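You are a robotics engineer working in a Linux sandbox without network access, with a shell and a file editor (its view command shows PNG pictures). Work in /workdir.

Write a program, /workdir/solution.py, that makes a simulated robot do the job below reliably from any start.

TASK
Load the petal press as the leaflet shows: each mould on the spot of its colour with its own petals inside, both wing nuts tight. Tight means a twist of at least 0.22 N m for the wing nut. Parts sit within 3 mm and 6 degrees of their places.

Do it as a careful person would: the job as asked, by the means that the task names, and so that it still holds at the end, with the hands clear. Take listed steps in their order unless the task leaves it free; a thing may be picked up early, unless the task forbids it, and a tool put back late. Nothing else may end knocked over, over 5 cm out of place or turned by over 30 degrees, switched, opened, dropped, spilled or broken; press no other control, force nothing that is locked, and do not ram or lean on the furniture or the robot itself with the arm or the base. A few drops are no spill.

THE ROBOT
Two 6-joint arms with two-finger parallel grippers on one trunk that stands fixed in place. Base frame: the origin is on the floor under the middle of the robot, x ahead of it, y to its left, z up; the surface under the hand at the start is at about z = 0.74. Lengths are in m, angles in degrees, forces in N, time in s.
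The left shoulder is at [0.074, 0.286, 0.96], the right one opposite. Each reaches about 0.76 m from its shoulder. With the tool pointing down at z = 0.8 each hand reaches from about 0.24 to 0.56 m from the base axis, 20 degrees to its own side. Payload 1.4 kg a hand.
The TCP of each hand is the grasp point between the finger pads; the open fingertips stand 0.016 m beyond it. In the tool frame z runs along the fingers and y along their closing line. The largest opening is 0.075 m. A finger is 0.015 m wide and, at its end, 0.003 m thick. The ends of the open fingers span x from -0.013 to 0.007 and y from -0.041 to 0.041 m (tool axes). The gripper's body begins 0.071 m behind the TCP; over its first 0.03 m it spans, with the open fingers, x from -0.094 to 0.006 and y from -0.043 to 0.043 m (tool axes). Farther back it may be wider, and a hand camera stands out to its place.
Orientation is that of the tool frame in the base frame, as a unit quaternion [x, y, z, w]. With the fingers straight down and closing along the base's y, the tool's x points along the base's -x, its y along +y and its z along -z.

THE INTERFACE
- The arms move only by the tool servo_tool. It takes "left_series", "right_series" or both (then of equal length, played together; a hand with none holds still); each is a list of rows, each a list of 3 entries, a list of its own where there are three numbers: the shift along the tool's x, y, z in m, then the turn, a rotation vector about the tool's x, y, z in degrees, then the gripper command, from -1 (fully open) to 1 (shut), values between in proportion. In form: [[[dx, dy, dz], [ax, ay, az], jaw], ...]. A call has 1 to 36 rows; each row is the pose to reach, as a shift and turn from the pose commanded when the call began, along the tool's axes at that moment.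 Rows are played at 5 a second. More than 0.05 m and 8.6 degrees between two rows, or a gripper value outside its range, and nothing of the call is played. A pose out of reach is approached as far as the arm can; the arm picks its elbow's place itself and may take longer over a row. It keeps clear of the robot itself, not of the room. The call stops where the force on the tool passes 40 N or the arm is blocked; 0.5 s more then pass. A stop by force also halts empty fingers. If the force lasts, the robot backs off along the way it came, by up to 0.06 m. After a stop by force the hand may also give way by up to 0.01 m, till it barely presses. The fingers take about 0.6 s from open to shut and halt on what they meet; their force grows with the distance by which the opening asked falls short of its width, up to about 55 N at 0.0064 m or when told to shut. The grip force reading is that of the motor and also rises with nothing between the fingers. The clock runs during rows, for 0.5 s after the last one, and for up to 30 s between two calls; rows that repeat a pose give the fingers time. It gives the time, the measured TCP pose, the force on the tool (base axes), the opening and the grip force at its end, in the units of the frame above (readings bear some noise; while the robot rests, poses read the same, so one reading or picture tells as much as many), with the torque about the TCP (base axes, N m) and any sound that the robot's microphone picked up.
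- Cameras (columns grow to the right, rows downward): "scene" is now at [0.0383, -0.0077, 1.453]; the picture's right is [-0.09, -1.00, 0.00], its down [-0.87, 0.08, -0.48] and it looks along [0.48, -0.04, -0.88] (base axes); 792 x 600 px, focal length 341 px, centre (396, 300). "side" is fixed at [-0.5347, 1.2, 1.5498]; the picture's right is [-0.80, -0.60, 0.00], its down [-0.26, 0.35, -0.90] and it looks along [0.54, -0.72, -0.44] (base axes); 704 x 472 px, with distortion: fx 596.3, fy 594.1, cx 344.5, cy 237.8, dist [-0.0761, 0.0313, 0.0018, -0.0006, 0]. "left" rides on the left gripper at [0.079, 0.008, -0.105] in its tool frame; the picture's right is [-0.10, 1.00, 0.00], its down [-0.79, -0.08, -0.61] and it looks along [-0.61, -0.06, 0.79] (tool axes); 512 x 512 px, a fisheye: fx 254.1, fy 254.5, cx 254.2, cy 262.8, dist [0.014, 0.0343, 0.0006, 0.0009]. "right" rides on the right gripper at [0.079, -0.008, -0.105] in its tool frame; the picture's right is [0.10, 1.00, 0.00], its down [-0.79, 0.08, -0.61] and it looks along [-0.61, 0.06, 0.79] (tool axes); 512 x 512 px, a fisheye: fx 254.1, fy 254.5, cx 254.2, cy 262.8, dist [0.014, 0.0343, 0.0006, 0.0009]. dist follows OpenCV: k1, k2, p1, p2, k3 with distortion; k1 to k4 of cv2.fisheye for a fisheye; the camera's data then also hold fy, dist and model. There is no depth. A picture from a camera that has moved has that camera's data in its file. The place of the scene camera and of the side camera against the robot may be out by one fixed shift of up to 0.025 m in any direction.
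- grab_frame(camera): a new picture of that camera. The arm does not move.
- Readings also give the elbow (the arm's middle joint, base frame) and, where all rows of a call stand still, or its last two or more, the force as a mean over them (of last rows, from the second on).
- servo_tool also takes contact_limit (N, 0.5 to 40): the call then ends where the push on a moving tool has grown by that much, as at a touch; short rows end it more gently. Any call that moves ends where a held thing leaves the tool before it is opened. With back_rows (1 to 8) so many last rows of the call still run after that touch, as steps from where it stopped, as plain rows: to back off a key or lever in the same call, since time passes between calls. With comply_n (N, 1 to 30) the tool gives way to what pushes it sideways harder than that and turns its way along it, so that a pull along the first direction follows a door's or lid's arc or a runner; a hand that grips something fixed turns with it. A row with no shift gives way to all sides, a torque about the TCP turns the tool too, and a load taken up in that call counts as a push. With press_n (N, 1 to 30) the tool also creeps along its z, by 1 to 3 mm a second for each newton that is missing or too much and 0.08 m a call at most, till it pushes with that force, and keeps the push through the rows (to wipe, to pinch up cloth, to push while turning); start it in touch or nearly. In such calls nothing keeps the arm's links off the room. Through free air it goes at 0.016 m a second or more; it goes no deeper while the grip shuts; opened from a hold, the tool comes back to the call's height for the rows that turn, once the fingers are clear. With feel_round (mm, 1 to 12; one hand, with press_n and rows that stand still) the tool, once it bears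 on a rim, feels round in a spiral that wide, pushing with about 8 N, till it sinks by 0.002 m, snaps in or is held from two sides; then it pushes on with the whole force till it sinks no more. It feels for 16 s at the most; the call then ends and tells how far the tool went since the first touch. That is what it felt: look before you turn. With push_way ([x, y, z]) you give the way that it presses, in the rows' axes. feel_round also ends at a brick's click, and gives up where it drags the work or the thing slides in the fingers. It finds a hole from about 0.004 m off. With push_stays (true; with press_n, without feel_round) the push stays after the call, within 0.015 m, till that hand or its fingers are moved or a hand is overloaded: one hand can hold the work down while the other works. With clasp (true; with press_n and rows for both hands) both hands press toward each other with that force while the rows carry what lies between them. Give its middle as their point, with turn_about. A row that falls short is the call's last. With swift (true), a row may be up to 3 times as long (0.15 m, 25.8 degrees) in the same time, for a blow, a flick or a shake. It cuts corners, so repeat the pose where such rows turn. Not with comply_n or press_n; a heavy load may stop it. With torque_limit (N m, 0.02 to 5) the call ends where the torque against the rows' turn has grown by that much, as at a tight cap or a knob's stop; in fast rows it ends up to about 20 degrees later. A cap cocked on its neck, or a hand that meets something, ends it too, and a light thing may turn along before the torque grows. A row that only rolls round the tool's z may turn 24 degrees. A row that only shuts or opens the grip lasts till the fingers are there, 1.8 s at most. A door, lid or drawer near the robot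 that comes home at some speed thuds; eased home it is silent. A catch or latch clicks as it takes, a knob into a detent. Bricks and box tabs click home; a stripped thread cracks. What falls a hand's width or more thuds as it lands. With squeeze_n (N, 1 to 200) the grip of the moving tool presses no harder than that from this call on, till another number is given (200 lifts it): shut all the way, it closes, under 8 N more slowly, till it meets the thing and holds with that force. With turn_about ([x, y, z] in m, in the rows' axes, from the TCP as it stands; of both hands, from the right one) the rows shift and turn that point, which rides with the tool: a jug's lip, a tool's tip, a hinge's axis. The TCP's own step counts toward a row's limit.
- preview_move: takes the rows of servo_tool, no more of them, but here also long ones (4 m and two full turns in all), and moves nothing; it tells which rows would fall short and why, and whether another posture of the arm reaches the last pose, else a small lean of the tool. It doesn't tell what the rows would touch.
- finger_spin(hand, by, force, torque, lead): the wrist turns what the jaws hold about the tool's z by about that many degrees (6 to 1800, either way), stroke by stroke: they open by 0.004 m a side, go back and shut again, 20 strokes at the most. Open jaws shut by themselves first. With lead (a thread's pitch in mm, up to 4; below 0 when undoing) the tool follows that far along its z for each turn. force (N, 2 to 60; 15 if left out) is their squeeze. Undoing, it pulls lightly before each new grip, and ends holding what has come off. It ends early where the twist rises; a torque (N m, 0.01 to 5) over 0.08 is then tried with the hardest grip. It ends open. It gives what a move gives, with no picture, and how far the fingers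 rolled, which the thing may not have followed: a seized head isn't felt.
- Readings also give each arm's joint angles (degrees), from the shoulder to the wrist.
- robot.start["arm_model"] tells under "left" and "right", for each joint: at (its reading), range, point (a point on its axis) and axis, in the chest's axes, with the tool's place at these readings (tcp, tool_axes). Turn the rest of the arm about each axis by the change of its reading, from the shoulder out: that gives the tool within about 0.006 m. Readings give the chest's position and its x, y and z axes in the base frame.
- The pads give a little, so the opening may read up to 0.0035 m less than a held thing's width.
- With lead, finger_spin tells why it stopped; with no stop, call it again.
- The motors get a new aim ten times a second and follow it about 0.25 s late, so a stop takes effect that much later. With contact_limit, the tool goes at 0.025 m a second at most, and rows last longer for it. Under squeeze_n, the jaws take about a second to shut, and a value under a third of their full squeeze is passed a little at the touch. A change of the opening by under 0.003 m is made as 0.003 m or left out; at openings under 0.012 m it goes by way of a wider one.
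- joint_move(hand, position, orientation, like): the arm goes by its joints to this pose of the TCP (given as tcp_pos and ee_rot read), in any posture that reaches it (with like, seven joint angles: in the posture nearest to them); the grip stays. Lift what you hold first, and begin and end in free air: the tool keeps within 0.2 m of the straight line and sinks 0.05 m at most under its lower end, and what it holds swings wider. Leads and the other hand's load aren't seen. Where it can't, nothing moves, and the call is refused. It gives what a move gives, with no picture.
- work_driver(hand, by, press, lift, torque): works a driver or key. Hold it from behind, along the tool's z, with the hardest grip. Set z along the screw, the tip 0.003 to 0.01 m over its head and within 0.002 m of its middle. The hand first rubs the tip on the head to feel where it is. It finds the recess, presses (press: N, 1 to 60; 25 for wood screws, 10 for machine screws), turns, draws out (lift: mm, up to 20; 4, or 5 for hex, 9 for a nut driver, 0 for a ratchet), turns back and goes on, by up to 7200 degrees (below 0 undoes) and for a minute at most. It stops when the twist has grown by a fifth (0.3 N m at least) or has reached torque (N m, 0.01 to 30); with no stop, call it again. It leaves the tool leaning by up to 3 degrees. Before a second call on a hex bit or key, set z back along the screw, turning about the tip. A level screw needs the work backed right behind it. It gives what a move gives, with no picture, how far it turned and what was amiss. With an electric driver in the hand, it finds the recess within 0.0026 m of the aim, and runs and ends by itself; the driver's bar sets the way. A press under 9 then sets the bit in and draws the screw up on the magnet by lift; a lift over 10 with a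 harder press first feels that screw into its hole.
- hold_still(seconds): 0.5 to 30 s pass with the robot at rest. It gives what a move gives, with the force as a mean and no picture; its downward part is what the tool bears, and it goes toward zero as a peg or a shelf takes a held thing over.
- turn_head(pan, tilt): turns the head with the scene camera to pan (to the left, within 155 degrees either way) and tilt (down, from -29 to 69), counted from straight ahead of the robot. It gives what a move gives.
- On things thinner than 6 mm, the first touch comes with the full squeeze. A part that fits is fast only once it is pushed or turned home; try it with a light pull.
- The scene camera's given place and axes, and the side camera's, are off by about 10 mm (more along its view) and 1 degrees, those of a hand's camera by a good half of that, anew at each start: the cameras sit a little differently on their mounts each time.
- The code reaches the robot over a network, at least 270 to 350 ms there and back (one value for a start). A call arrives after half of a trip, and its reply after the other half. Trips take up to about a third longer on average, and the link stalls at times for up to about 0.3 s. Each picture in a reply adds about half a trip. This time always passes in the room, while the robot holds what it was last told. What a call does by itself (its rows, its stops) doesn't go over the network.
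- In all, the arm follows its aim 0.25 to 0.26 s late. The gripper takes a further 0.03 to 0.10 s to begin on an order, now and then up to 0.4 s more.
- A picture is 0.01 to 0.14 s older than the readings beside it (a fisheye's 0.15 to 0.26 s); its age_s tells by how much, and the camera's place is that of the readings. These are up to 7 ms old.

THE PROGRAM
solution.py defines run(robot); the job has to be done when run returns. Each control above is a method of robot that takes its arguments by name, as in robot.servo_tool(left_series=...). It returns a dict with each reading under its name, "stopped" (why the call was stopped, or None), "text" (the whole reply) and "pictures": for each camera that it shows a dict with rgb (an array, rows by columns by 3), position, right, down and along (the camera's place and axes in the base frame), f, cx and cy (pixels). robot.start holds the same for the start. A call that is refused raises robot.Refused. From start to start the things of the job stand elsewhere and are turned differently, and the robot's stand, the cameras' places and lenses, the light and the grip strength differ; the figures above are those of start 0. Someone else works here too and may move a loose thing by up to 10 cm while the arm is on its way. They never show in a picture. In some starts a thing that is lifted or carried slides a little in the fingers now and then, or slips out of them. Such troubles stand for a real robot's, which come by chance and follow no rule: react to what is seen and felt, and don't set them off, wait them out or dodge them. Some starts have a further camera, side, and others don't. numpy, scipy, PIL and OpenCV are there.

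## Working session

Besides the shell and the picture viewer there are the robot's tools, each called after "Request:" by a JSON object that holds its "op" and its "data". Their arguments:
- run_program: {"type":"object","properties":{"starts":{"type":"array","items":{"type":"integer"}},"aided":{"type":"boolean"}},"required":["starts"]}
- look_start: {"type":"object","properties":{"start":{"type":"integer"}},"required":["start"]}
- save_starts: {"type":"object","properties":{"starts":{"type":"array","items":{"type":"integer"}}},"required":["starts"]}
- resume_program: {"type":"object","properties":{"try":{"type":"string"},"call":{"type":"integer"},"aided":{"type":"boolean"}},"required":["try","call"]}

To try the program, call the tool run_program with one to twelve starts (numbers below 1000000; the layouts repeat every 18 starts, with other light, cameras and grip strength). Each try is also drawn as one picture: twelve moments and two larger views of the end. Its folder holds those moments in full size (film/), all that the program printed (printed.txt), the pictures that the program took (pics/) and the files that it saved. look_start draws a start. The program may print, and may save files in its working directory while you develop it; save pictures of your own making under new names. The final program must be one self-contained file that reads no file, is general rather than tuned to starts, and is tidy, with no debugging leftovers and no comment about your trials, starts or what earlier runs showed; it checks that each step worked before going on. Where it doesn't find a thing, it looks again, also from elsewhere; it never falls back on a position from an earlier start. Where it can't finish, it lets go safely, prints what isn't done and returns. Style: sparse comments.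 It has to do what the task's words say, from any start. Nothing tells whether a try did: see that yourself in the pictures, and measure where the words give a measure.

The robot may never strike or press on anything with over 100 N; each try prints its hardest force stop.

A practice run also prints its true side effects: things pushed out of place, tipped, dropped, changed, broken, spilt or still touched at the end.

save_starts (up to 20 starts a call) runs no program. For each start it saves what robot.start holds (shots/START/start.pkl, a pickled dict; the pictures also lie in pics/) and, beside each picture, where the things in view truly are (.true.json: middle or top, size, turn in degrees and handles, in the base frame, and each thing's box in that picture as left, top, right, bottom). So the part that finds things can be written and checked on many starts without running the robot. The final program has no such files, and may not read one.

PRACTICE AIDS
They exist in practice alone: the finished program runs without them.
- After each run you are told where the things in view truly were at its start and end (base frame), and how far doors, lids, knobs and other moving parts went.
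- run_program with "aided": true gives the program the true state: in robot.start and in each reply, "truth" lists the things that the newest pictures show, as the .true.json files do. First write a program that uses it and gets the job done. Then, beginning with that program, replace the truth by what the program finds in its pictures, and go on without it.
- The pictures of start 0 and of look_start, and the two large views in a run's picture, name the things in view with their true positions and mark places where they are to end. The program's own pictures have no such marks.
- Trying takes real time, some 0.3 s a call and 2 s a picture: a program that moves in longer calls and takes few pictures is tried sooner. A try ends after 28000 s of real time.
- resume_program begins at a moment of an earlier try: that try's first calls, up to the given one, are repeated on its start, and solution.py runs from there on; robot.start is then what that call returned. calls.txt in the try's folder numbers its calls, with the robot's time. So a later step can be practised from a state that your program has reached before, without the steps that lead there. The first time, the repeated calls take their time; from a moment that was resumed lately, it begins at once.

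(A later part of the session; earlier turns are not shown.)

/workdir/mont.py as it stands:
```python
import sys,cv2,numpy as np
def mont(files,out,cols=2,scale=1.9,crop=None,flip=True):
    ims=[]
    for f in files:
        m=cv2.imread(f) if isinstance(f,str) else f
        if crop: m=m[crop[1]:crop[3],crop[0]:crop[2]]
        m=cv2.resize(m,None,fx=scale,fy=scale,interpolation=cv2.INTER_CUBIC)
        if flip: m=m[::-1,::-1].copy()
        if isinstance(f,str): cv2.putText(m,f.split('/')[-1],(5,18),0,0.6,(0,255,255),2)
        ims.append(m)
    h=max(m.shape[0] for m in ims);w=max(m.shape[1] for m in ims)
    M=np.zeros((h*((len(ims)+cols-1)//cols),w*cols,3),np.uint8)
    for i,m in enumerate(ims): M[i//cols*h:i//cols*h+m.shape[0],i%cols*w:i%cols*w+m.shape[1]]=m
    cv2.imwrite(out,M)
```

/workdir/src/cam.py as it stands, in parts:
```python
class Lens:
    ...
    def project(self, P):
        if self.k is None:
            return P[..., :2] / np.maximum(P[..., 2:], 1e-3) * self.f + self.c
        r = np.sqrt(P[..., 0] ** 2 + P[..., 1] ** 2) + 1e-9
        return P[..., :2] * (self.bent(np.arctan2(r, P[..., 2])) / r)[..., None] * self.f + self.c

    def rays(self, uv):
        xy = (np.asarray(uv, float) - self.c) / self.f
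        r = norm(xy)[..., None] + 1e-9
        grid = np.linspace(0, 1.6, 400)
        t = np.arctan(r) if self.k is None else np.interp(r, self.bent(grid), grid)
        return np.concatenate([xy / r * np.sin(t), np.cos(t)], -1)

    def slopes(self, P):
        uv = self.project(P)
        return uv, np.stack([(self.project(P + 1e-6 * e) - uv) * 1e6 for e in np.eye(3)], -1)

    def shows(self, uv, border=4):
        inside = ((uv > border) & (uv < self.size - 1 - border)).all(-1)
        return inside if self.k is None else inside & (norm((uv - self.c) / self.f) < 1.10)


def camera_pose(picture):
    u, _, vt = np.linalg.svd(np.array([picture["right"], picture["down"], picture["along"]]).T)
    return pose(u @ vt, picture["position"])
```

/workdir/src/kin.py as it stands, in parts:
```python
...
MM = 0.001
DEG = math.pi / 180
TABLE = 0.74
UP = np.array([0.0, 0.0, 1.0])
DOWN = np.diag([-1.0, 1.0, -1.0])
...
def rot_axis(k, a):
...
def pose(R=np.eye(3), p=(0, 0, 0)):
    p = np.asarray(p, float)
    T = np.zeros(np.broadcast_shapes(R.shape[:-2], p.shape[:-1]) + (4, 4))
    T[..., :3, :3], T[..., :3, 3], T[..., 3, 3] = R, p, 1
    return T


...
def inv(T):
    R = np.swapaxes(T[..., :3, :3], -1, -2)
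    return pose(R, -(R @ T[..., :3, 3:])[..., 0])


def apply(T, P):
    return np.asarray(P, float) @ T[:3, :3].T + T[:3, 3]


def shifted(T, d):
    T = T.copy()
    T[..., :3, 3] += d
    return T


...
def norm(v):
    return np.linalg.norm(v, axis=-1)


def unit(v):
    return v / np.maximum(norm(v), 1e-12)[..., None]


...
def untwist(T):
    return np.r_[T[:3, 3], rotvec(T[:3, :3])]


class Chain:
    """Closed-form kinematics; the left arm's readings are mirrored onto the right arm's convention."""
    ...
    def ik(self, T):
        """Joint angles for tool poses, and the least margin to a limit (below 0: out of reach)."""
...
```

View /workdir/a.png

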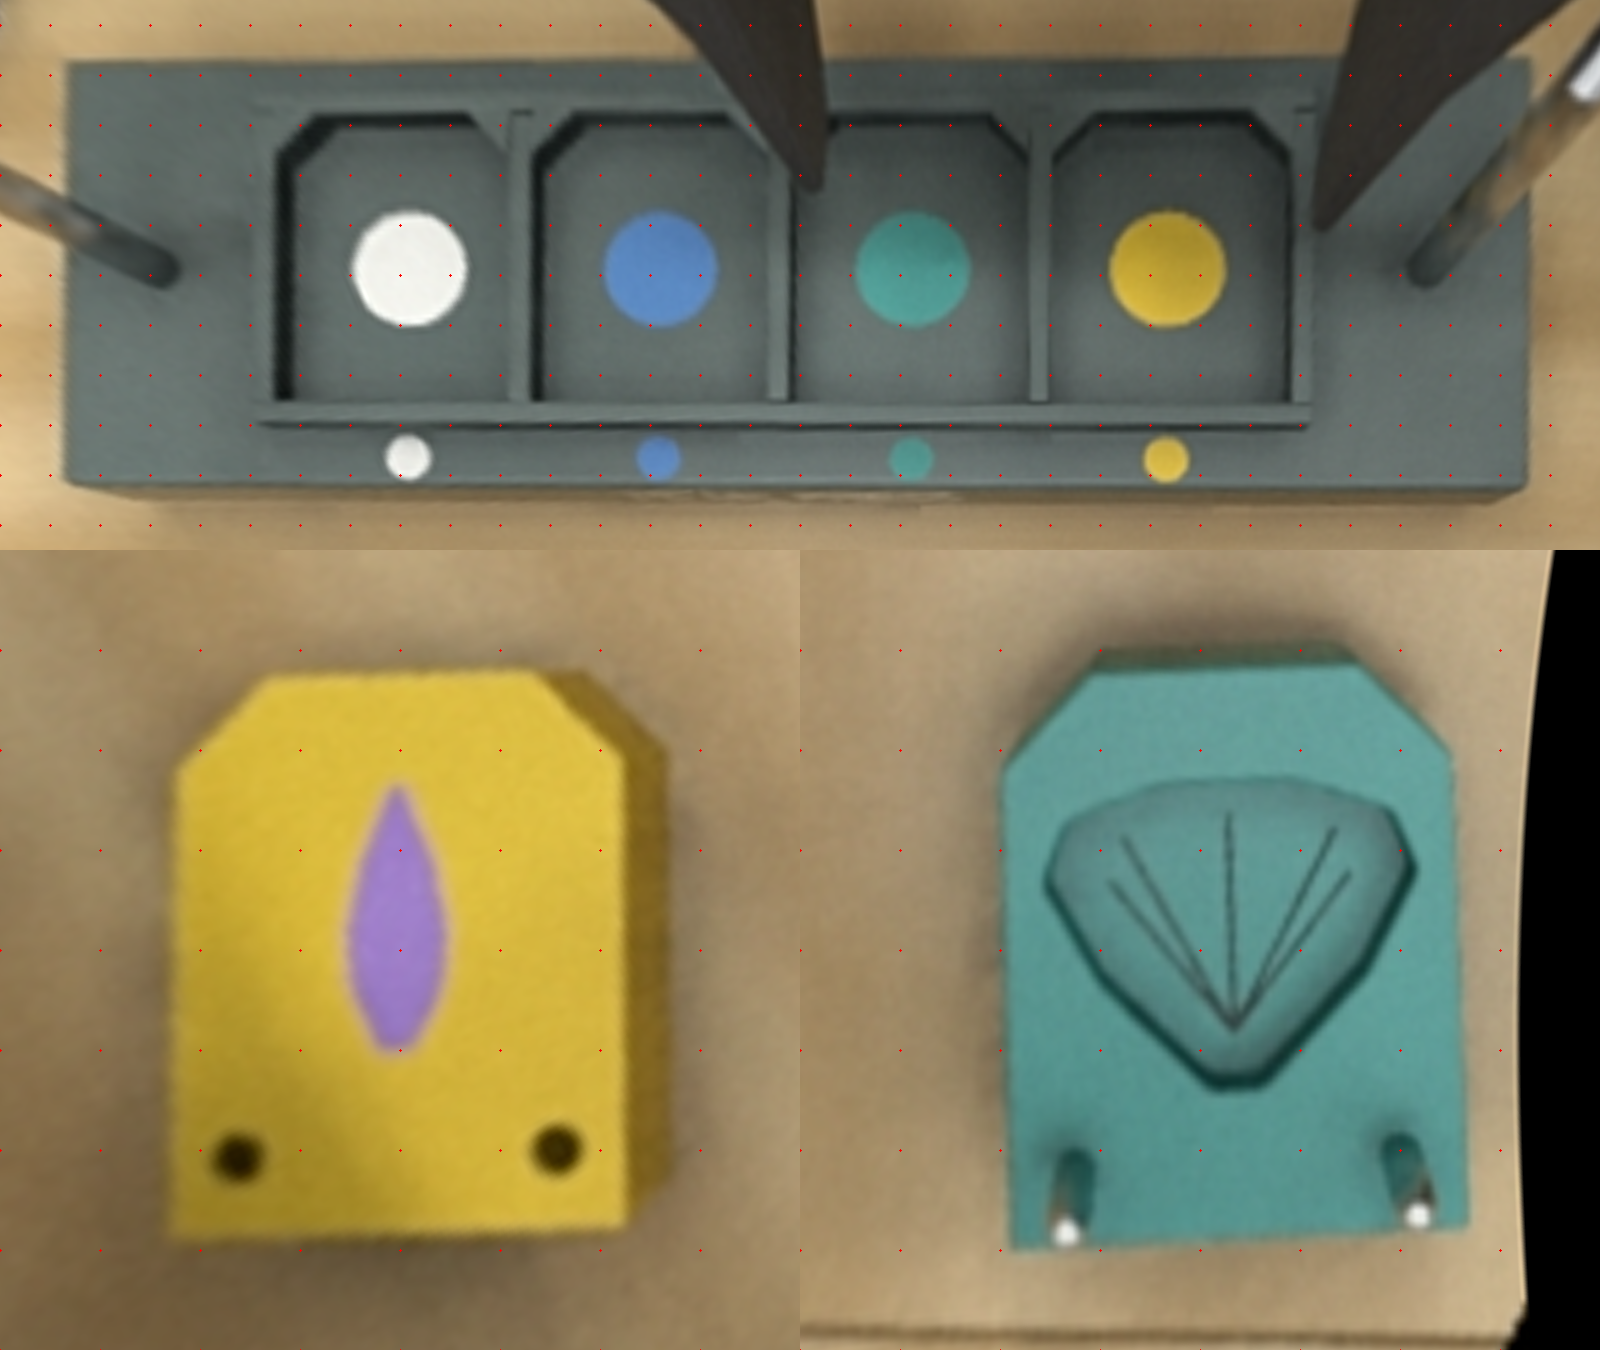

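```bash
cd /workdir; cat > an4.py <<'E'
import pickle
exec(open('src/kin.py').read()+open('src/cam.py').read())
from mont import mont
np.set_printoptions(precision=4,suppress=True,linewidth=200)
L=[e for e in pickle.load(open('runs/004_start9/log.pkl','rb')) if e['kind']=='pic']
g=lambda e:(255*(e['pic']['rgb'][...,::-1]/255.)**0.65).astype('uint8')
mont([g(e) for e in (L[-5],L[-3],L[-4])],'a.png',3,1.3)
for s in range(18):
    d=pickle.load(open(f'shots/{s}/start.pkl','rb'))
    if s<4:
      for h in('left','right'):
        p=d['pictures'][h];T=inv(pose(Rotation.from_quat(d[h+'_ee_rot']).as_matrix(),d[h+'_tcp_pos']))@camera_pose(p)
        print(s,h,untwist(T),p['f'],p['cx'],p['cy'],p['dist'])
print({(d['pictures']['left']['f'],tuple(d['pictures']['scene'].keys())) for d in [pickle.load(open(f'shots/{s}/start.pkl','rb')) for s in range(18)]})
E
python an4.py
```

```text
0 left [ 0.079   0.0059 -0.1047 -0.4981 -0.5445  1.5997] 254.1 254.2 262.8 [0.014  0.0343 0.0006 0.0009]
0 right [ 0.0799 -0.0073 -0.1061 -0.5357 -0.4834  1.4146] 254.1 254.2 262.8 [0.014  0.0343 0.0006 0.0009]
1 left [ 0.081   0.0074 -0.1044 -0.497  -0.5483  1.6018] 254.1 254.2 262.8 [0.014  0.0343 0.0006 0.0009]
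1 right [ 0.0787 -0.0071 -0.1063 -0.5333 -0.4842  1.4167] 254.1 254.2 262.8 [0.014  0.0343 0.0006 0.0009]
2 left [ 0.0793  0.0089 -0.1045 -0.4963 -0.5479  1.6035] 254.1 254.2 262.8 [0.014  0.0343 0.0006 0.0009]
2 right [ 0.0788 -0.008  -0.1056 -0.532  -0.4828  1.416 ] 254.1 254.2 262.8 [0.014  0.0343 0.0006 0.0009]
3 left [ 0.0808  0.0073 -0.1044 -0.4945 -0.5479  1.5994] 254.1 254.2 262.8 [0.014  0.0343 0.0006 0.0009]
3 right [ 0.0787 -0.0072 -0.1061 -0.5318 -0.4851  1.4139] 254.1 254.2 262.8 [0.014  0.0343 0.0006 0.0009]
{(254.1, ('position', 'right', 'down', 'along', 'f', 'cx', 'cy', 'age_s', 'rgb'))}
```

View /workdir/a.png

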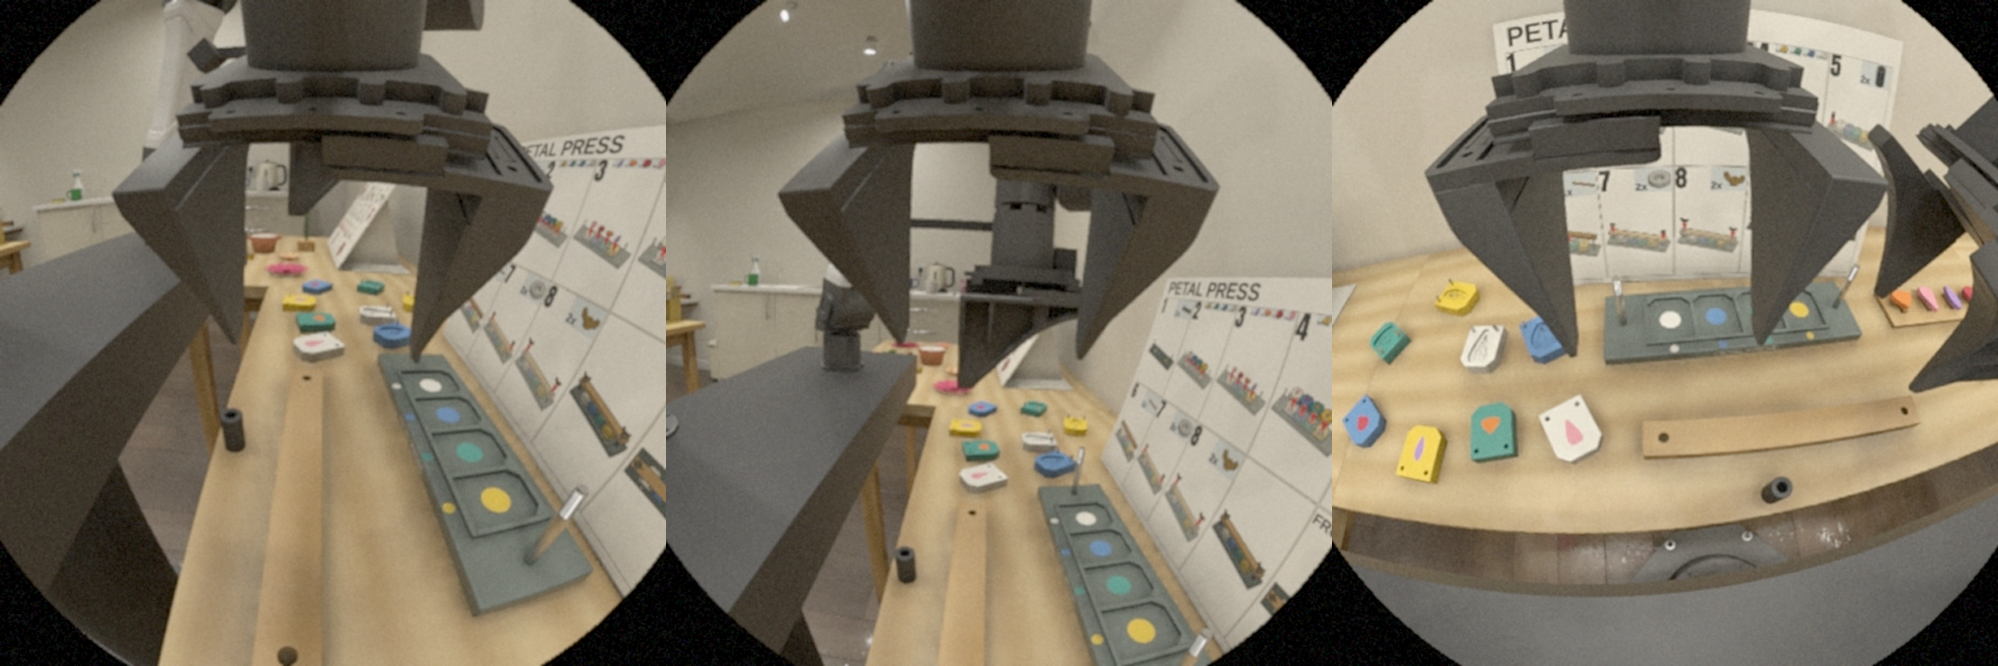

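```bash
cd /workdir; cat > src/probe4.py <<'E'
import time, pickle, os
LOG=[]
def run(robot):
    np.set_printoptions(precision=4,suppress=True)
    r=robot.start
    ch={'left':Chain(1),'right':Chain(-1)}
    cmd={};last=[r]
    def jm(h,T):
        r=robot.joint_move(hand=h,position=T[:3,3].tolist(),orientation=Rotation.from_matrix(T[:3,:3]).as_quat().tolist())
        cmd[h]=T;last[0]=r
    def grab(c):
        r=robot.grab_frame(camera=c)
        LOG.append(dict(kind='pic',h=c,pic=dict(r['pictures'][c]),r=last[0],truth=r.get('truth')))
        print([(t['centre'],t['yaw']) for t in r['truth'] if 'base' in t['name']])
    def lin(d,n,jaw,hs=('left','right'),**k):
        a={}
        for h in hs:
            v=cmd[h][:3,:3].T@np.array(d);a[h+'_series']=[[(v*(i+1)/n).tolist(),[0,0,0],jaw] for i in range(n)]
            cmd[h]=shifted(cmd[h],d)
        r=robot.servo_tool(**a,**k);last[0]=r
        print(r['stopped'],[(r[h+'_tcp_pos'],r[h+'_wrist_force'],r[h+'_width']) for h in hs])
        return r
    jm('right',pose(DOWN,(0.40,-0.16,0.99)));lin((0,0,0),2,1,['right'])
    H=rot_axis(0,-90*DEG)@DOWN
    jm('left',pose(H,(0.31,-0.02,0.93)))
    jm('right',pose(DOWN,(0.385,-0.05,0.985)));grab('right')
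    lin((0,0,0),2,1,['left']);grab('right')
    jm('left',pose(H@rot_axis(2,-90*DEG),(0.31,-0.02,0.96)));grab('right')
    lin((0,0,0),2,-1,['left']);grab('right');grab('side')
    jm('right',pose(DOWN,(0.40,-0.16,0.99)))
    jm('left',pose(DOWN,(0.404,0.123,0.87)))
    jm('right',pose(DOWN,(0.408,-0.127,0.87)))
    lin((0,0,0),2,-1)
    lin((0,0,-0.08),8,-1);grab('left');grab('right')
    lin((0,0,0),4,1,squeeze_n=20)
    for k in range(4): lin((-0.015,0,0),5,1)
    grab('scene')
    lin((0,0,0),3,-1)
    lin((0,0,0.08),4,-1)
    jm('right',pose(DOWN,(0.30,-0.40,0.80)))
    r=lin((0,0,-0.06),15,1,['right'],contact_limit=4);print(r['text'])
    grab('right')
    lin((0,0,0),3,1,['right'])
    lin((0,0,0.02),3,1,['right'])
    pickle.dump(LOG,open('log.pkl','wb'))
E
cat src/kin.py src/probe4.py > solution.py; python - <<'E'
from solution import *
H=rot_axis(0,-90*DEG)@DOWN
print(H)
for T in (pose(H,(0.31,-0.02,0.93)),pose(H@rot_axis(2,-90*DEG),(0.31,-0.02,0.96))): q,m=Chain(1).ik(T);print(np.degrees(q),m,T[:3,0])
print(Chain(-1).ik(pose(DOWN,(0.40,-0.16,0.99))),Chain(-1).ik(pose(DOWN,(0.385,-0.05,0.985))))
E
```

```text
[[-1.000000e+00  0.000000e+00  0.000000e+00]
 [ 0.000000e+00  6.123234e-17 -1.000000e+00]
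 [ 0.000000e+00 -1.000000e+00 -6.123234e-17]]
[-27.60007872  37.31351026 138.50087021 -85.81438048  62.39992128
 -90.        ] 0.03814625689113971 [-1.  0.  0.]
[ -31.58320053   38.74471734  147.21362016  -95.95833751   58.41679947
 -180.        ] -1.082104136236484 [-6.123234e-17 -6.123234e-17  1.000000e+00]
(array([ 0.34960712,  0.56303855,  1.0602939 ,  1.51826021, -0.        ,
        0.34960712]), np.float64(0.01762953661672695)) (array([ 0.5954698 ,  0.7803732 ,  0.71751143,  1.64370802, -0.        ,
        0.5954698 ]), np.float64(-0.10781827994147397))
```

```bash
cd /workdir; sed -i 's/pose(H@rot_axis(2,-90\*DEG),(0.31,-0.02,0.96))/pose(H@rot_axis(2,90*DEG),(0.31,-0.02,0.915))/; s/pose(DOWN,(0.385,-0.05,0.985))/pose(rot_axis(1,-0.2)@DOWN,(0.40,-0.05,0.985))/; s/pose(DOWN,(0.40,-0.16,0.99))/pose(DOWN,(0.38,-0.18,0.98))/g' src/probe4.py; cat src/kin.py src/probe4.py > solution.py; python - <<'E'
from solution import *
H=rot_axis(0,-90*DEG)@DOWN
print(Chain(1).ik(pose(H@rot_axis(2,90*DEG),(0.31,-0.02,0.915))),Chain(-1).ik(pose(rot_axis(1,-0.2)@DOWN,(0.40,-0.05,0.985))))
E
```

```text
(array([-5.51230838e-01,  4.55527831e-01,  2.58957111e+00, -1.47430262e+00,
        1.01956549e+00,  3.83648298e-17]), np.float64(0.061587126180569385)) (array([0.62013569, 0.61201894, 0.98458272, 1.38149811, 0.11571386,
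       0.61064485]), np.float64(0.1543916309384783))
```

Request:
{"op": "run_program", "data": {"starts": [8], "aided": true}}

```text
start 8: the program ran to its end; ended at 50 s after 32 calls; force stops 0; side effects: none; picture: runs/006_start8/film.png
truly, at the start (base frame, m): petal press base middle [0.414, -0.002, 0.782], turned -89.0 degrees; white lower mould middle [0.306, 0.244, 0.753], turned 177.0 degrees; cosmos petal stack middle [0.396, -0.289, 0.759], turned -91.0 degrees; white mould lid middle [0.312, 0.138, 0.747], turned 98.0 degrees; blue lower mould middle [0.387, 0.227, 0.753], turned 149.0 degrees; rose petal stack middle [0.396, -0.393, 0.759], turned -91.0 degrees; blue mould lid middle [0.24, 0.404, 0.747], turned 92.0 degrees; teal lower mould middle [0.535, 0.334, 0.753], turned -46.0 degrees; poppy petal stack middle [0.398, -0.237, 0.759], turned -91.0 degrees; teal mould lid middle [0.234, 0.177, 0.747], turned 34.0 degrees; yellow lower mould middle [0.497, 0.232, 0.753], turned 48.0 degrees; lily petal stack middle [0.396, -0.341, 0.759], turned -91.0 degrees; yellow mould lid middle [0.403, 0.365, 0.747], turned 153.0 degrees; clamp bar middle [0.274, -0.059, 0.747], turned -91.0 degrees; stop sleeve middle [0.55, -0.4, 0.757], turned 26.0 degrees; thick washer middle [0.319, -0.267, 0.743], turned -4.0 degrees
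truly, at the end (base frame, m): petal press base middle [0.412, -0.002, 0.782], turned -90.0 degrees; white lower mould middle [0.306, 0.244, 0.753], turned 177.0 degrees; cosmos petal stack middle [0.396, -0.289, 0.759], turned -91.0 degrees; white mould lid middle [0.312, 0.138, 0.747], turned 98.0 degrees; blue lower mould middle [0.387, 0.227, 0.753], turned 149.0 degrees; rose petal stack middle [0.396, -0.393, 0.759], turned -91.0 degrees; blue mould lid middle [0.24, 0.404, 0.747], turned 92.0 degrees; teal lower mould middle [0.535, 0.334, 0.753], turned -46.0 degrees; poppy petal stack middle [0.398, -0.237, 0.759], turned -91.0 degrees; teal mould lid middle [0.234, 0.177, 0.747], turned 34.0 degrees; yellow lower mould middle [0.497, 0.232, 0.753], turned 48.0 degrees; lily petal stack middle [0.396, -0.341, 0.759], turned -91.0 degrees; yellow mould lid middle [0.403, 0.365, 0.747], turned 153.0 degrees; clamp bar middle [0.274, -0.059, 0.747], turned -91.0 degrees; stop sleeve middle [0.55, -0.4, 0.757], turned 26.0 degrees; thick washer middle [0.319, -0.267, 0.743], turned -4.0 degrees
([0.414, -0.002, 0.782], -89.0)]
[([0.414, -0.002, 0.782], -89.0)]
None [([0.4032, 0.1204, 0.8722], [-4.1, 1.2, 0.1], 0.075), ([0.4089, -0.1295, 0.8722], [1.7, 1.0, 1.7], 0.075)]
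None [([0.4044, 0.12, 0.7975], [0.7, -1.7, 2.3], 0.075), ([0.4135, -0.1266, 0.8003], [0.1, -0.1, 3.8], 0.075)]
[([0.414, -0.002, 0.782], -89.0)]
[([0.414, -0.002, 0.782], -89.0)]
None [([0.4029, 0.1189, 0.7943], [-1.2, -0.6, 1.2], 0.0076), ([0.4112, -0.1242, 0.7971], [-3.8, -2.1, 2.9], 0.008)]
None [([0.4009, 0.1166, 0.7943], [6.8, -3.0, 2.6], 0.0078), ([0.4095, -0.1229, 0.7973], [8.3, 1.5, 2.5], 0.008)]
None [([0.3995, 0.1164, 0.7945], [11.7, -4.9, 1.0], 0.0078), ([0.4079, -0.1224, 0.797], [9.5, 0.5, 1.3], 0.0078)]
None [([0.3982, 0.1154, 0.7942], [9.6, -1.8, 0.7], 0.0078), ([0.4066, -0.122, 0.7966], [10.8, -0.6, 1.9], 0.0078)]
None [([0.3965, 0.1148, 0.7939], [11.4, -1.6, 0.0], 0.0078), ([0.4036, -0.1219, 0.7962], [11.6, -0.5, 1.4], 0.0078)]
[([0.412, -0.002, 0.782], -90.0)]
None [([0.3512, 0.123, 0.7886], [1.4, -0.9, -0.5], 0.0744), ([0.3521, -0.1276, 0.7909], [-1.0, -1.7, 1.1], 0.075)]
None [([0.3439, 0.1269, 0.8633], [6.5, -2.4, -2.3], 0.0744), ([0.3464, -0.1304, 0.8625], [0.7, -0.2, -5.1], 0.075)]
stopped in row 5 (right hand): the force on the tool changed by as much as was asked; the commanded pose now lies on the row's line, as far along as the tool got [([0.3, -0.4007, 0.7911], [4.6, -1.5, -2.7], 0.047)]
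t: 45.9
left_tcp_pos: [0.3449, 0.1272, 0.8627]
left_ee_rot: [0.0, 1.0, 0.011, 0.0]
left_wrist_force: [0.2, -0.1, -0.6]
left_moment: [-0.02, -0.03, 0.01]
left_width: 0.0744
left_grip_force: 0.1
left_joint angles: [28.2, 26.9, 0.0, 98.4, 55.3, 91.1, 28.2]
left_elbow: [0.183, 0.2342, 1.195]
right_tcp_pos: [0.3, -0.4007, 0.7911]
right_ee_rot: [0.0, 1.0, -0.003, 0.0]
right_wrist_force: [4.6, -1.5, -2.7]
right_moment: [-0.04, 0.04, 0.05]
right_width: 0.047
right_grip_force: 0.0
right_joint angles: [-19.3, 21.8, 0.0, 125.4, 32.6, 90.3, -19.4]
right_elbow: [0.172, -0.339, 1.2051]
right joints allow a turn about the tool's z of: [140.0, -100.0]
chest position: [0.0001, 0.0, 0.9601]
chest axes: [[1.0, 0.0, 0.0], [0.0, 1.0, 0.0], [0.0, 0.0, 1.0]]
head pan, tilt: [2.4, 63.9]
stopped in row 5 (right hand): the force on the tool changed by as much as was asked; the commanded pose now lies on the row's line, as far along as the tool got
[([0.412, -0.002, 0.782], -90.0)]
None [([0.3005, -0.3991, 0.7911], [0.5, -1.5, -0.2], 0.0)]
None [([0.2981, -0.3987, 0.8063], [0.4, 0.5, -2.9], 0.0)]
```

```bash
cd /workdir; cat > an4.py <<'E'
import pickle
exec(open('src/kin.py').read()+open('src/cam.py').read())
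from mont import mont
np.set_printoptions(precision=4,suppress=True,linewidth=200)
L=[e for e in pickle.load(open('runs/006_start8/log.pkl','rb')) if e['kind']=='pic']
def T_of(r,h): return pose(Rotation.from_quat(r[h+'_ee_rot']).as_matrix(), r[h+'_tcp_pos'])
ims=[]
for e,ax in zip(L[1:4],(0,1,1)):
    p=e['pic'];T=inv(camera_pose(p))@T_of(e['r'],'left');s=4
    A,Z=np.meshgrid(np.arange(-115,45,1/s) if ax==0 else np.arange(-80,80,1/s),np.arange(-130,40,1/s))
    P=np.stack([A,0*A,Z] if ax==0 else [0*A,A,Z],-1)*MM
    uv=Lens(p).project(apply(T,P)).astype('f')
    m=cv2.remap((255*(p['rgb'][...,::-1]/255.)**0.65).astype('uint8'),uv[...,0],uv[...,1],cv2.INTER_CUBIC)
    m[(abs(A%10)<.3)&(abs(Z%10)<.3)]=(0,0,255);m[(abs(A)<.1)|(abs(Z)<.1)]=(0,255,0);ims.append(m)
    print(inv(T)[:3,3])
mont(ims,'a.png',3,1,flip=False)
E
python an4.py
```

```text
[ 0.0108 -0.1431  0.0369]
[-0.1649 -0.0142  0.0384]
[-0.1655 -0.014   0.0394]
```

View /workdir/a.png

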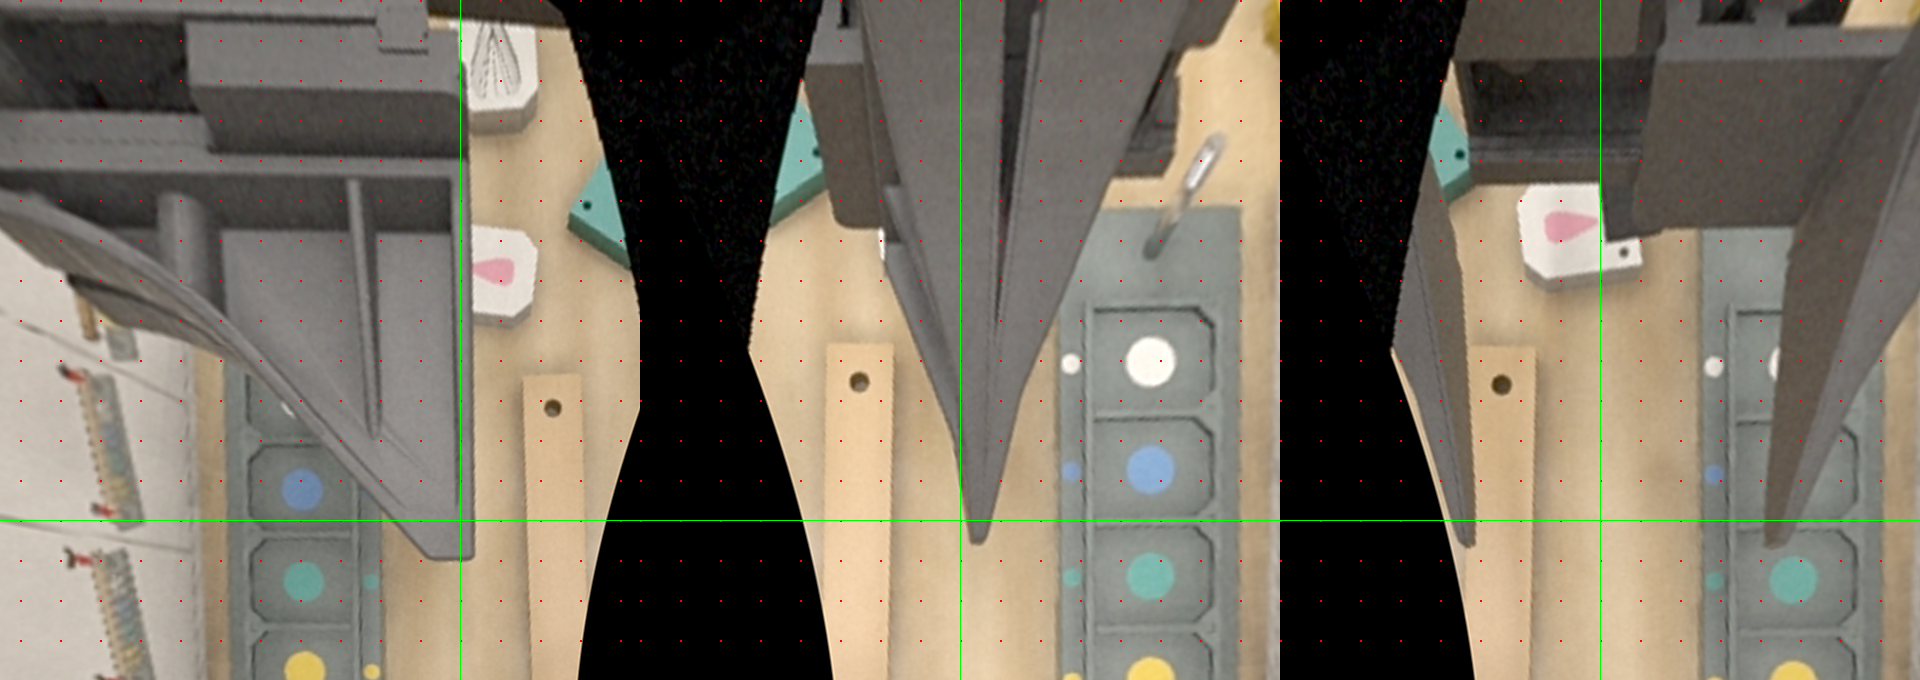

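```bash
cd /workdir; cat > src/shape.py <<'E'


# ---------------------------------------------------------------- shapes (built in mm, stored in m)

PAINTS = {
    "wood": (195, 162, 110), "beech": (205, 163, 105), "slate": (94, 104, 99), "white": (228, 225, 217),
    "blue": (80, 125, 195), "teal": (70, 155, 140), "yellow": (220, 185, 50), "orange": (235, 125, 55),
    "pink": (230, 145, 170), "purple": (165, 125, 205), "red": (190, 45, 65), "black": (58, 58, 58),
    "hole": (35, 32, 25), "steel": (170, 168, 165), "brass": (150, 105, 25),
}
PAINT = {name: i for i, name in enumerate(PAINTS)}
COLOURS = np.array(list(PAINTS.values()), np.float32)
SHINY = np.isin(np.arange(len(PAINTS)), [PAINT["steel"], PAINT["brass"]])


def circle(r, x=0.0, y=0.0, n=20):
    a = np.arange(n) * 2 * math.pi / n
    r = r * 2 / (1 + math.cos(math.pi / n))
    return np.c_[x + r * np.cos(a), y + r * np.sin(a)]


def rectangle(x0, x1, y0, y1):
    return np.array([(x0, y0), (x1, y0), (x1, y1), (x0, y1)], float)


def mirrored(half):
    half = np.array(half, float)
    return np.r_[half, half[half[:, 0] > 0][::-1] * (-1, 1)]


def at(outline, z):
    return np.c_[outline, np.full(len(outline), float(z))]


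def prism(outline, z0, z1):
    return np.r_[at(outline, z0), at(outline, z1)]


class Shape:
    """Convex solids and printed marks, with samples along every edge that a camera can see."""
    STEP, PLANES = 2.0 * MM, 24

    def __init__(self):
        self.solids, self.rows = [], []

    def line(self, a, b, sides, paints, smooth):
        n = max(1, round(norm(b - a) / self.STEP))
        for t in (np.arange(n) + 0.5) / n:
            self.rows.append(np.r_[a + t * (b - a), unit(b - a), *sides[0], *sides[1], paints, smooth])

    def solid(self, points, paint, seen=True):
        V = np.array(points, float) * MM
        hull = ConvexHull(V)
        E = hull.equations
        faces = E[np.sort(np.unique(E.round(4) + 0.0, axis=0, return_index=True)[1])]
        self.solids.append((faces, V[hull.vertices], PAINT[paint]))
        for i, near in enumerate(hull.neighbors if seen else ()):
            for k, j in enumerate(near):
                fold = E[i, :3] @ E[j, :3]
                if j > i and fold < 0.9995:
                    a, b = V[np.delete(hull.simplices[i], k)]
                    sides = []
                    for f, g in ((E[i], E[j]), (E[j], E[i])):
                        inward = unit(f[:3] * fold - g[:3])
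                        span = ((V[abs(V @ f[:3] + f[3]) < 1e-6] - a) @ inward).max()
                        sides.append((f[:3], inward * span))
                    self.line(a, b, sides, (PAINT[paint],) * 2, fold > 0.85)
        return self

    def mark(self, outline, z, paint, ground, up=1):
        V = at(outline, z) * MM
        for a, b in zip(V, np.roll(V, -1, 0)):
            inward = np.cross(UP, unit(b - a)) * 10 * MM
            self.line(a, b, [(up * UP, inward), (up * UP, -inward)], (PAINT[paint], PAINT[ground]), False)
        return self

    def done(self):
        size = max(self.PLANES, *(len(s[0]) for s in self.solids))
        self.planes = np.array([np.resize(s[0], (size, 4)) for s in self.solids])
        self.paints = np.array([s[2] for s in self.solids])
        self.centres = np.array([(s[1].min(0) + s[1].max(0)) / 2 for s in self.solids])
        self.radii = np.array([norm(s[1] - c).max() for s, c in zip(self.solids, self.centres)])
        self.corners = np.concatenate([s[1] for s in self.solids])
        self.middle = (self.corners.min(0) + self.corners.max(0)) / 2
        self.radius = norm(self.corners - self.middle).max()
        rows = np.array(self.rows).reshape(-1, 21)
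        keep = np.ones(len(rows), bool)
        for n, s in ((rows[:, 6:9], rows[:, 9:12]), (rows[:, 12:15], rows[:, 15:18])):
            keep &= self.gap(rows[:, :3] + 0.1 * MM * (n + unit(s))) > 0
        self.rows = rows[keep]
        self.rank = np.arange(len(self.rows)) * 0.618034 % 1
        return self

    def gap(self, P):
        """A lower bound on the distance of points from the shape, negative inside it."""
        return np.min([(P @ s[0][:, :3].T + s[0][:, 3]).max(-1) for s in self.solids], 0)
E
cat > src/view.py <<'E'


def shade(normal):
    return 0.62 + 0.38 * np.clip(normal[:, 2:], -0.3, 1)


def sample(image, uv):
    flat_uv = np.ascontiguousarray(uv, np.float32).reshape(len(uv), -1, 2)
    out = cv2.remap(image, flat_uv, None, cv2.INTER_LINEAR, borderMode=cv2.BORDER_REPLICATE)
    return out.reshape(uv.shape[:-1] + image.shape[2:])


def cast(eye, points, things):
    """First solid on each ray from the eye: its range as a share of the point's, its paint and its normal."""
    d = points - eye
    n = len(d)
    reach, paint, normal = np.full(n, np.inf), np.full(n, PAINT["wood"]), np.tile(UP, (n, 1))
    centres = np.concatenate([apply(T, s.centres) for s, T in things]) - eye
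    radii = np.concatenate([s.radii for s, _ in things])
    along = unit(d) @ centres.T
    ray, solid = np.nonzero(((centres ** 2).sum(1) - along ** 2 < radii ** 2) & (along > -radii))
    if not len(ray):
        return reach, paint, normal
    N = np.concatenate([s.planes[..., :3] @ T[:3, :3].T for s, T in things]).astype(np.float32)
    height = np.concatenate([s.planes @ np.r_[apply(inv(T), eye), 1] for s, T in things]).astype(np.float32)
    rate = (N[solid] @ d[ray, :, None].astype(np.float32))[..., 0] + np.float32(1e-12)
    t = -height[solid] / rate
    enter = np.where(rate < 0, t, 0)
    face, first = enter.argmax(1), enter.max(1)
    hits = np.nonzero((first > 0) & (first < np.where(rate > 0, t, np.inf).min(1)))[0]
    hits = hits[np.argsort(-first[hits])]
    reach[ray[hits]] = first[hits]
    paint[ray[hits]] = np.concatenate([s.paints for s, _ in things])[solid[hits]]
    normal[ray[hits]] = N[solid[hits], face[hits]]
    return reach, paint, normal


class Edges:
    """Visible edge samples: owner, place and direction on the owner, and a filter matched to the colour step."""

    def __init__(self, **fields):
        self.__dict__.update(fields)

    def __len__(self):
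        return len(self.owner)

    def __getitem__(self, keep):
        return Edges(**{k: v[keep] for k, v in self.__dict__.items()})


class View:
    def __init__(self, picture):
        self.lens = Lens(picture)
        self.pose = camera_pose(picture)
        self.image = cv2.GaussianBlur(picture["rgb"].astype(np.float32), (0, 0), 0.6)
        self.balance()

    def balance(self):
        """Scales the colours so that the table top has its standard colour."""
        w, h = self.lens.size
        uv = np.stack(np.meshgrid(np.arange(4, w, 6), np.arange(4, h, 6)), -1).reshape(-1, 2)
        c = self.image[uv[:, 1], uv[:, 0]] + 1
        P = self.on_plane(uv, TABLE)
        rg, gb = np.log(c[:, 0] / c[:, 1]), np.log(c[:, 1] / c[:, 2])
        wood = (c[:, 0] > 80) & (rg > 0.04) & (rg < 0.4) & (gb > 0.18) & (gb < 0.75)
        wood &= (abs(P[:, 0] - 0.45) < 0.25) & (abs(P[:, 1]) < 0.8)
        if wood.sum() > 30:
            self.image *= COLOURS[PAINT["wood"]] / np.median(c[wood], 0)

    def pixels(self, P):
        return self.lens.project(apply(inv(self.pose), P))

    def on_plane(self, uv, z):
        d = self.lens.rays(uv) @ self.pose[:3, :3].T
        return self.pose[:3, 3] + d * (z - self.pose[2, 3]) / np.minimum(d[..., 2:], -1e-3)

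    def edges(self, things, others=(), spacing=4.0):
        eye = self.pose[:3, 3]
        parts = []
        for i, (shape, T) in enumerate(things):
            rows = shape.rows
            sight = apply(inv(T), eye) - rows[:, :3]
            scale = self.lens.f[0] / norm(sight)
            sight = unit(sight)
            one, two = (rows[:, 6:9] * sight).sum(1) > 0, (rows[:, 12:15] * sight).sum(1) > 0
            across = np.cross(rows[:, 3:6], sight)
            dense = shape.STEP * scale * norm(across) / spacing
            keep = np.where(rows[:, 20] > 0, one ^ two, one | two) & (shape.rank < dense)
            rows, one, two = rows[keep], one[keep], two[keep]
            across = unit(across[keep]) * scale[keep, None]
            rows[~one, 6:20] = rows[~one][:, [*range(12, 18), *range(6, 12), 19, 18]]
            width, width2 = (rows[:, 9:12] * across).sum(1), (rows[:, 15:18] * across).sum(1)
            both = one & two
            thin = np.where(both, np.minimum(abs(width), abs(width2)), abs(width)) < 2.5
            thin &= rows[:, 20] == 0
            D = rows[:, 3:6] * -np.sign(width)[:, None]
            N1, N2 = rows[:, 6:9] @ T[:3, :3].T, rows[:, 12:15] @ T[:3, :3].T
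            part = np.c_[np.full(len(rows), i), rows[:, :3], D, apply(T, rows[:, :3]), N1, N2, rows[:, 18:20],
                         both, thin]
            parts.append(part[~(both & thin)])
        A = np.concatenate(parts)
        A = A[self.lens.shows(self.pixels(A[:, 7:10])) & (A[:, 9] > TABLE - 3 * MM)]
        P, N1, N2, both = A[:, 7:10], A[:, 10:13], A[:, 13:16], A[:, 18] > 0
        reach, behind, normal = cast(eye, P + 0.3 * MM * unit(N1 + N2), [*things, *others])
        inner, outer = A[:, 16].astype(int), np.where(both, A[:, 17], behind).astype(int)
        a, b = COLOURS[inner] * shade(N1), COLOURS[outer] * shade(np.where(both[:, None], N2, normal))
        spread = 900 * np.eye(3) + 0.04 * (a[:, :, None] * a[:, None] + b[:, :, None] * b[:, None])
        match = np.linalg.solve(spread, (b - a)[..., None])[..., 0]
        match /= np.maximum((match * (b - a)).sum(1), 1e-9)[:, None]
        shiny = SHINY[inner] | SHINY[outer]
        foot = ~both & (N2[:, 2] < -0.7) & ((P[:, 2] < TABLE + 2 * MM) | (reach < 1.02))
        weight = np.where(A[:, 19] > 0, 0.4, 1) * np.where(foot, 0.4, 1) * np.where(inner == outer, 0.6, 1)
        found = Edges(owner=A[:, 0].astype(int), P=A[:, 1:4], D=A[:, 4:7], match=match.astype(np.float32),
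                      shiny=shiny, weight=weight, inner=inner, outer=outer)
        return found[(reach > 1) & (shiny | (norm(b - a) > 25))]

    def place(self, edges, poses):
        """World points, pixels, image normals, and the shift along each normal per unit of world shift."""
        T = np.asarray(poses)[edges.owner]
        P = np.einsum("nij,nj->ni", T[:, :3, :3], edges.P) + T[:, :3, 3]
        uv, J = self.lens.slopes(apply(inv(self.pose), P))
        J = J @ self.pose[:3, :3].T
        t = unit(np.einsum("nij,nj->ni", J, np.einsum("nij,nj->ni", T[:, :3, :3], edges.D)))
        return P, uv, np.c_[t[:, 1], -t[:, 0]], J

    def response(self, edges, uv, normal, span):
        """How much the picture looks like each expected step, every half pixel along its normal."""
        s = np.arange(-span - 1, span + 1.01, 0.5)
        c = sample(self.image, uv[:, None] + s[None, :, None] * normal[:, None])
        step = c[:, 4:] - c[:, :-4]
        r = 1.5 * (step @ edges.match[:, :, None])[..., 0]
        r[edges.shiny] = norm(step[edges.shiny]) / 70
        return s[2:-2], r

    def peaks(self, edges, uv, normal, span, count=4):
        s, r = self.response(edges, uv, normal, span)
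        a, b, c = r[:, :-4], r[:, 2:-2], r[:, 4:]
        top = (b > r[:, 1:-3]) & (b >= r[:, 3:-1]) & (b > 0.2)
        where = s[2:-2] + np.clip(0.5 * (a - c) / np.minimum(a - 2 * b + c, -1e-6), -0.5, 0.5)
        strength = np.where(top, np.minimum(b, 0.8) / 0.8, 0)
        best = np.argsort(-strength * (1 - 0.3 * abs(where) / span), 1)[:, :count]
        return np.take_along_axis(where, best, 1), np.take_along_axis(strength, best, 1)
E
cat > dev.py <<'E'
import pickle,glob,sys,json,time,os
os.environ['OPENBLAS_NUM_THREADS']='1'
for _f in ('kin','cam','shape','view'): exec(compile(open(f'/workdir/src/{_f}.py').read(),_f,'exec'))
from mont import mont
np.set_printoptions(precision=2,suppress=True,linewidth=200)
def T_of(r,h): return pose(Rotation.from_quat(r[h+'_ee_rot']).as_matrix(), r[h+'_tcp_pos'])
def draw(v,things,others=(),s=3,crop=None,spacing=3,gamma=0.8):
    e=v.edges(things,others,spacing);P,uv,n,J=v.place(e,[T for _,T in things])
    m=cv2.resize((255*np.clip(v.image[...,::-1]/255,0,1)**gamma).astype('uint8'),None,fx=s,fy=s,interpolation=cv2.INTER_CUBIC)
    if len(e):
      w,st=v.peaks(e,uv,n,3);ok=((abs(w)<1)*st).max(1)>0.3
      for p,o in zip((uv+.5)*s-.5,ok): cv2.circle(m,(int(p[0]*16),int(p[1]*16)),14,(0,255,0) if o else (0,0,255),-1,cv2.LINE_AA,4)
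    if crop: m=m[crop[1]*s:crop[3]*s,crop[0]*s:crop[2]*s]
    return m
E
cat > an5.py <<'E'
from dev import *
from scipy.optimize import least_squares
def finger(p,s):
    zt,t0,t1,d1,t2,sl=p
    lv=lambda d,y0,y1:[(x,s*y,zt-d) for x in(6,-6-sl*d) for y in(y0,y1)]
    sh=Shape().solid(lv(0,0,t0)+lv(d1,0,t1),'black').solid(lv(d1,0,t1)+lv(60,0,t2),'black').solid(lv(60,0,t2)+lv(90,0,32),'black',False).done()
    r=sh.rows;k=((r[:,0]>.0055)&((abs(r[:,1])>.0005))&(r[:,2]>(zt-58)*MM))|((r[:,0]<-.0055)&(abs(r[:,1])<.0002)&(r[:,2]>(zt-24)*MM))
    sh.rows=r[k];sh.rank=sh.rank[k];return sh
def things(p,w): return [(finger(p,s),pose(p=(0,s*w/2,0))) for s in(1,-1)]
V=[]
for s in range(18):
    d=pickle.load(open(f'shots/{s}/start.pkl','rb'))
    for h in('left','right'):
        v=View(d['pictures'][h]);V.append((v,T_of(d,h),d[h+'_width']))
# tips by thresholding
out=[]
for v,T,w in V:
    g=v.image.max(2)<95;n,lab=cv2.connectedComponents(cv2.morphologyEx(g.astype('uint8'),cv2.MORPH_OPEN,np.ones((2,2))))
    m=lab==lab[420,256];tips=[]
    for sl in(slice(150,256),slice(275,380)):
        ys,xs=np.nonzero(m[:,sl]);k=ys==ys.min();tips.append((xs[k].mean()+sl.start,ys.min()-.5))
    C=inv(T)@v.pose;r=v.lens.rays(tips)@C[:3,:3].T
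    x=np.linalg.lstsq(np.c_[-r[0],r[1]],[0,0.0768,0],rcond=None)
    out.append(np.r_[np.ravel(tips),1000*(C[:3,3]+(x[0][0]*r[0]+x[0][1]*r[1])/2),1000*np.sqrt(x[1])])
out=np.array(out);print(out[out[:,-1]<3])
E
python an5.py
```

```text
[[ 193.    237.5   323.5   247.5     0.65    4.11   15.67    0.5 ]
 [ 194.5   248.5   335.    239.5     4.38    7.17    8.24    1.32]
 [ 183.5   227.5   328.5   240.5    11.76    0.46    6.27    0.4 ]
 [ 250.5   203.5   276.5   206.5  -231.68   50.79  573.98    1.48]
 [ 192.    235.5   328.    245.5     5.01    3.73   11.31    0.78]
 [ 197.5   234.5   328.    225.5     6.98    6.45   22.1     1.03]
 [ 187.5   233.5   318.5   245.5     1.52    0.66   16.11    0.71]
 [ 189.5   239.5   316.    229.5     1.63   -0.23   24.07    0.35]
 [ 179.5   226.5   323.5   239.5    11.21   -1.63    7.23    0.51]
 [ 188.5   251.5   326.    239.5     1.7     2.78   10.15    0.51]
 [ 182.5   230.5   316.5   238.5     5.01   -2.99   15.77    1.77]
 [ 245.    196.5   277.5   199.5  -156.76   33.51  447.51    0.14]
 [ 183.    247.5   327.5   238.5     6.42    1.3     5.04    1.43]
 [ 234.5   184.5   280.    187.5   -70.98   13.39  299.94    2.08]
 [ 189.    229.5   323.5   217.5    11.8     3.15   20.19    0.3 ]
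 [ 171.5   226.5   321.    238.5    13.69   -4.28    3.28    0.04]
 [ 184.5   239.5   326.    226.5    11.04    2.46   10.39    0.61]
 [ 190.5   228.5   330.    242.5     8.39    3.25    9.94    1.24]
 [ 180.5   231.5   318.    242.5     5.42   -2.43   11.28    0.25]
 [ 201.5   242.5   334.    232.5     1.21    8.82   17.41    0.51]
 [ 234.    215.5   280.5   218.5  -112.77   17.83  265.52    1.85]]
```

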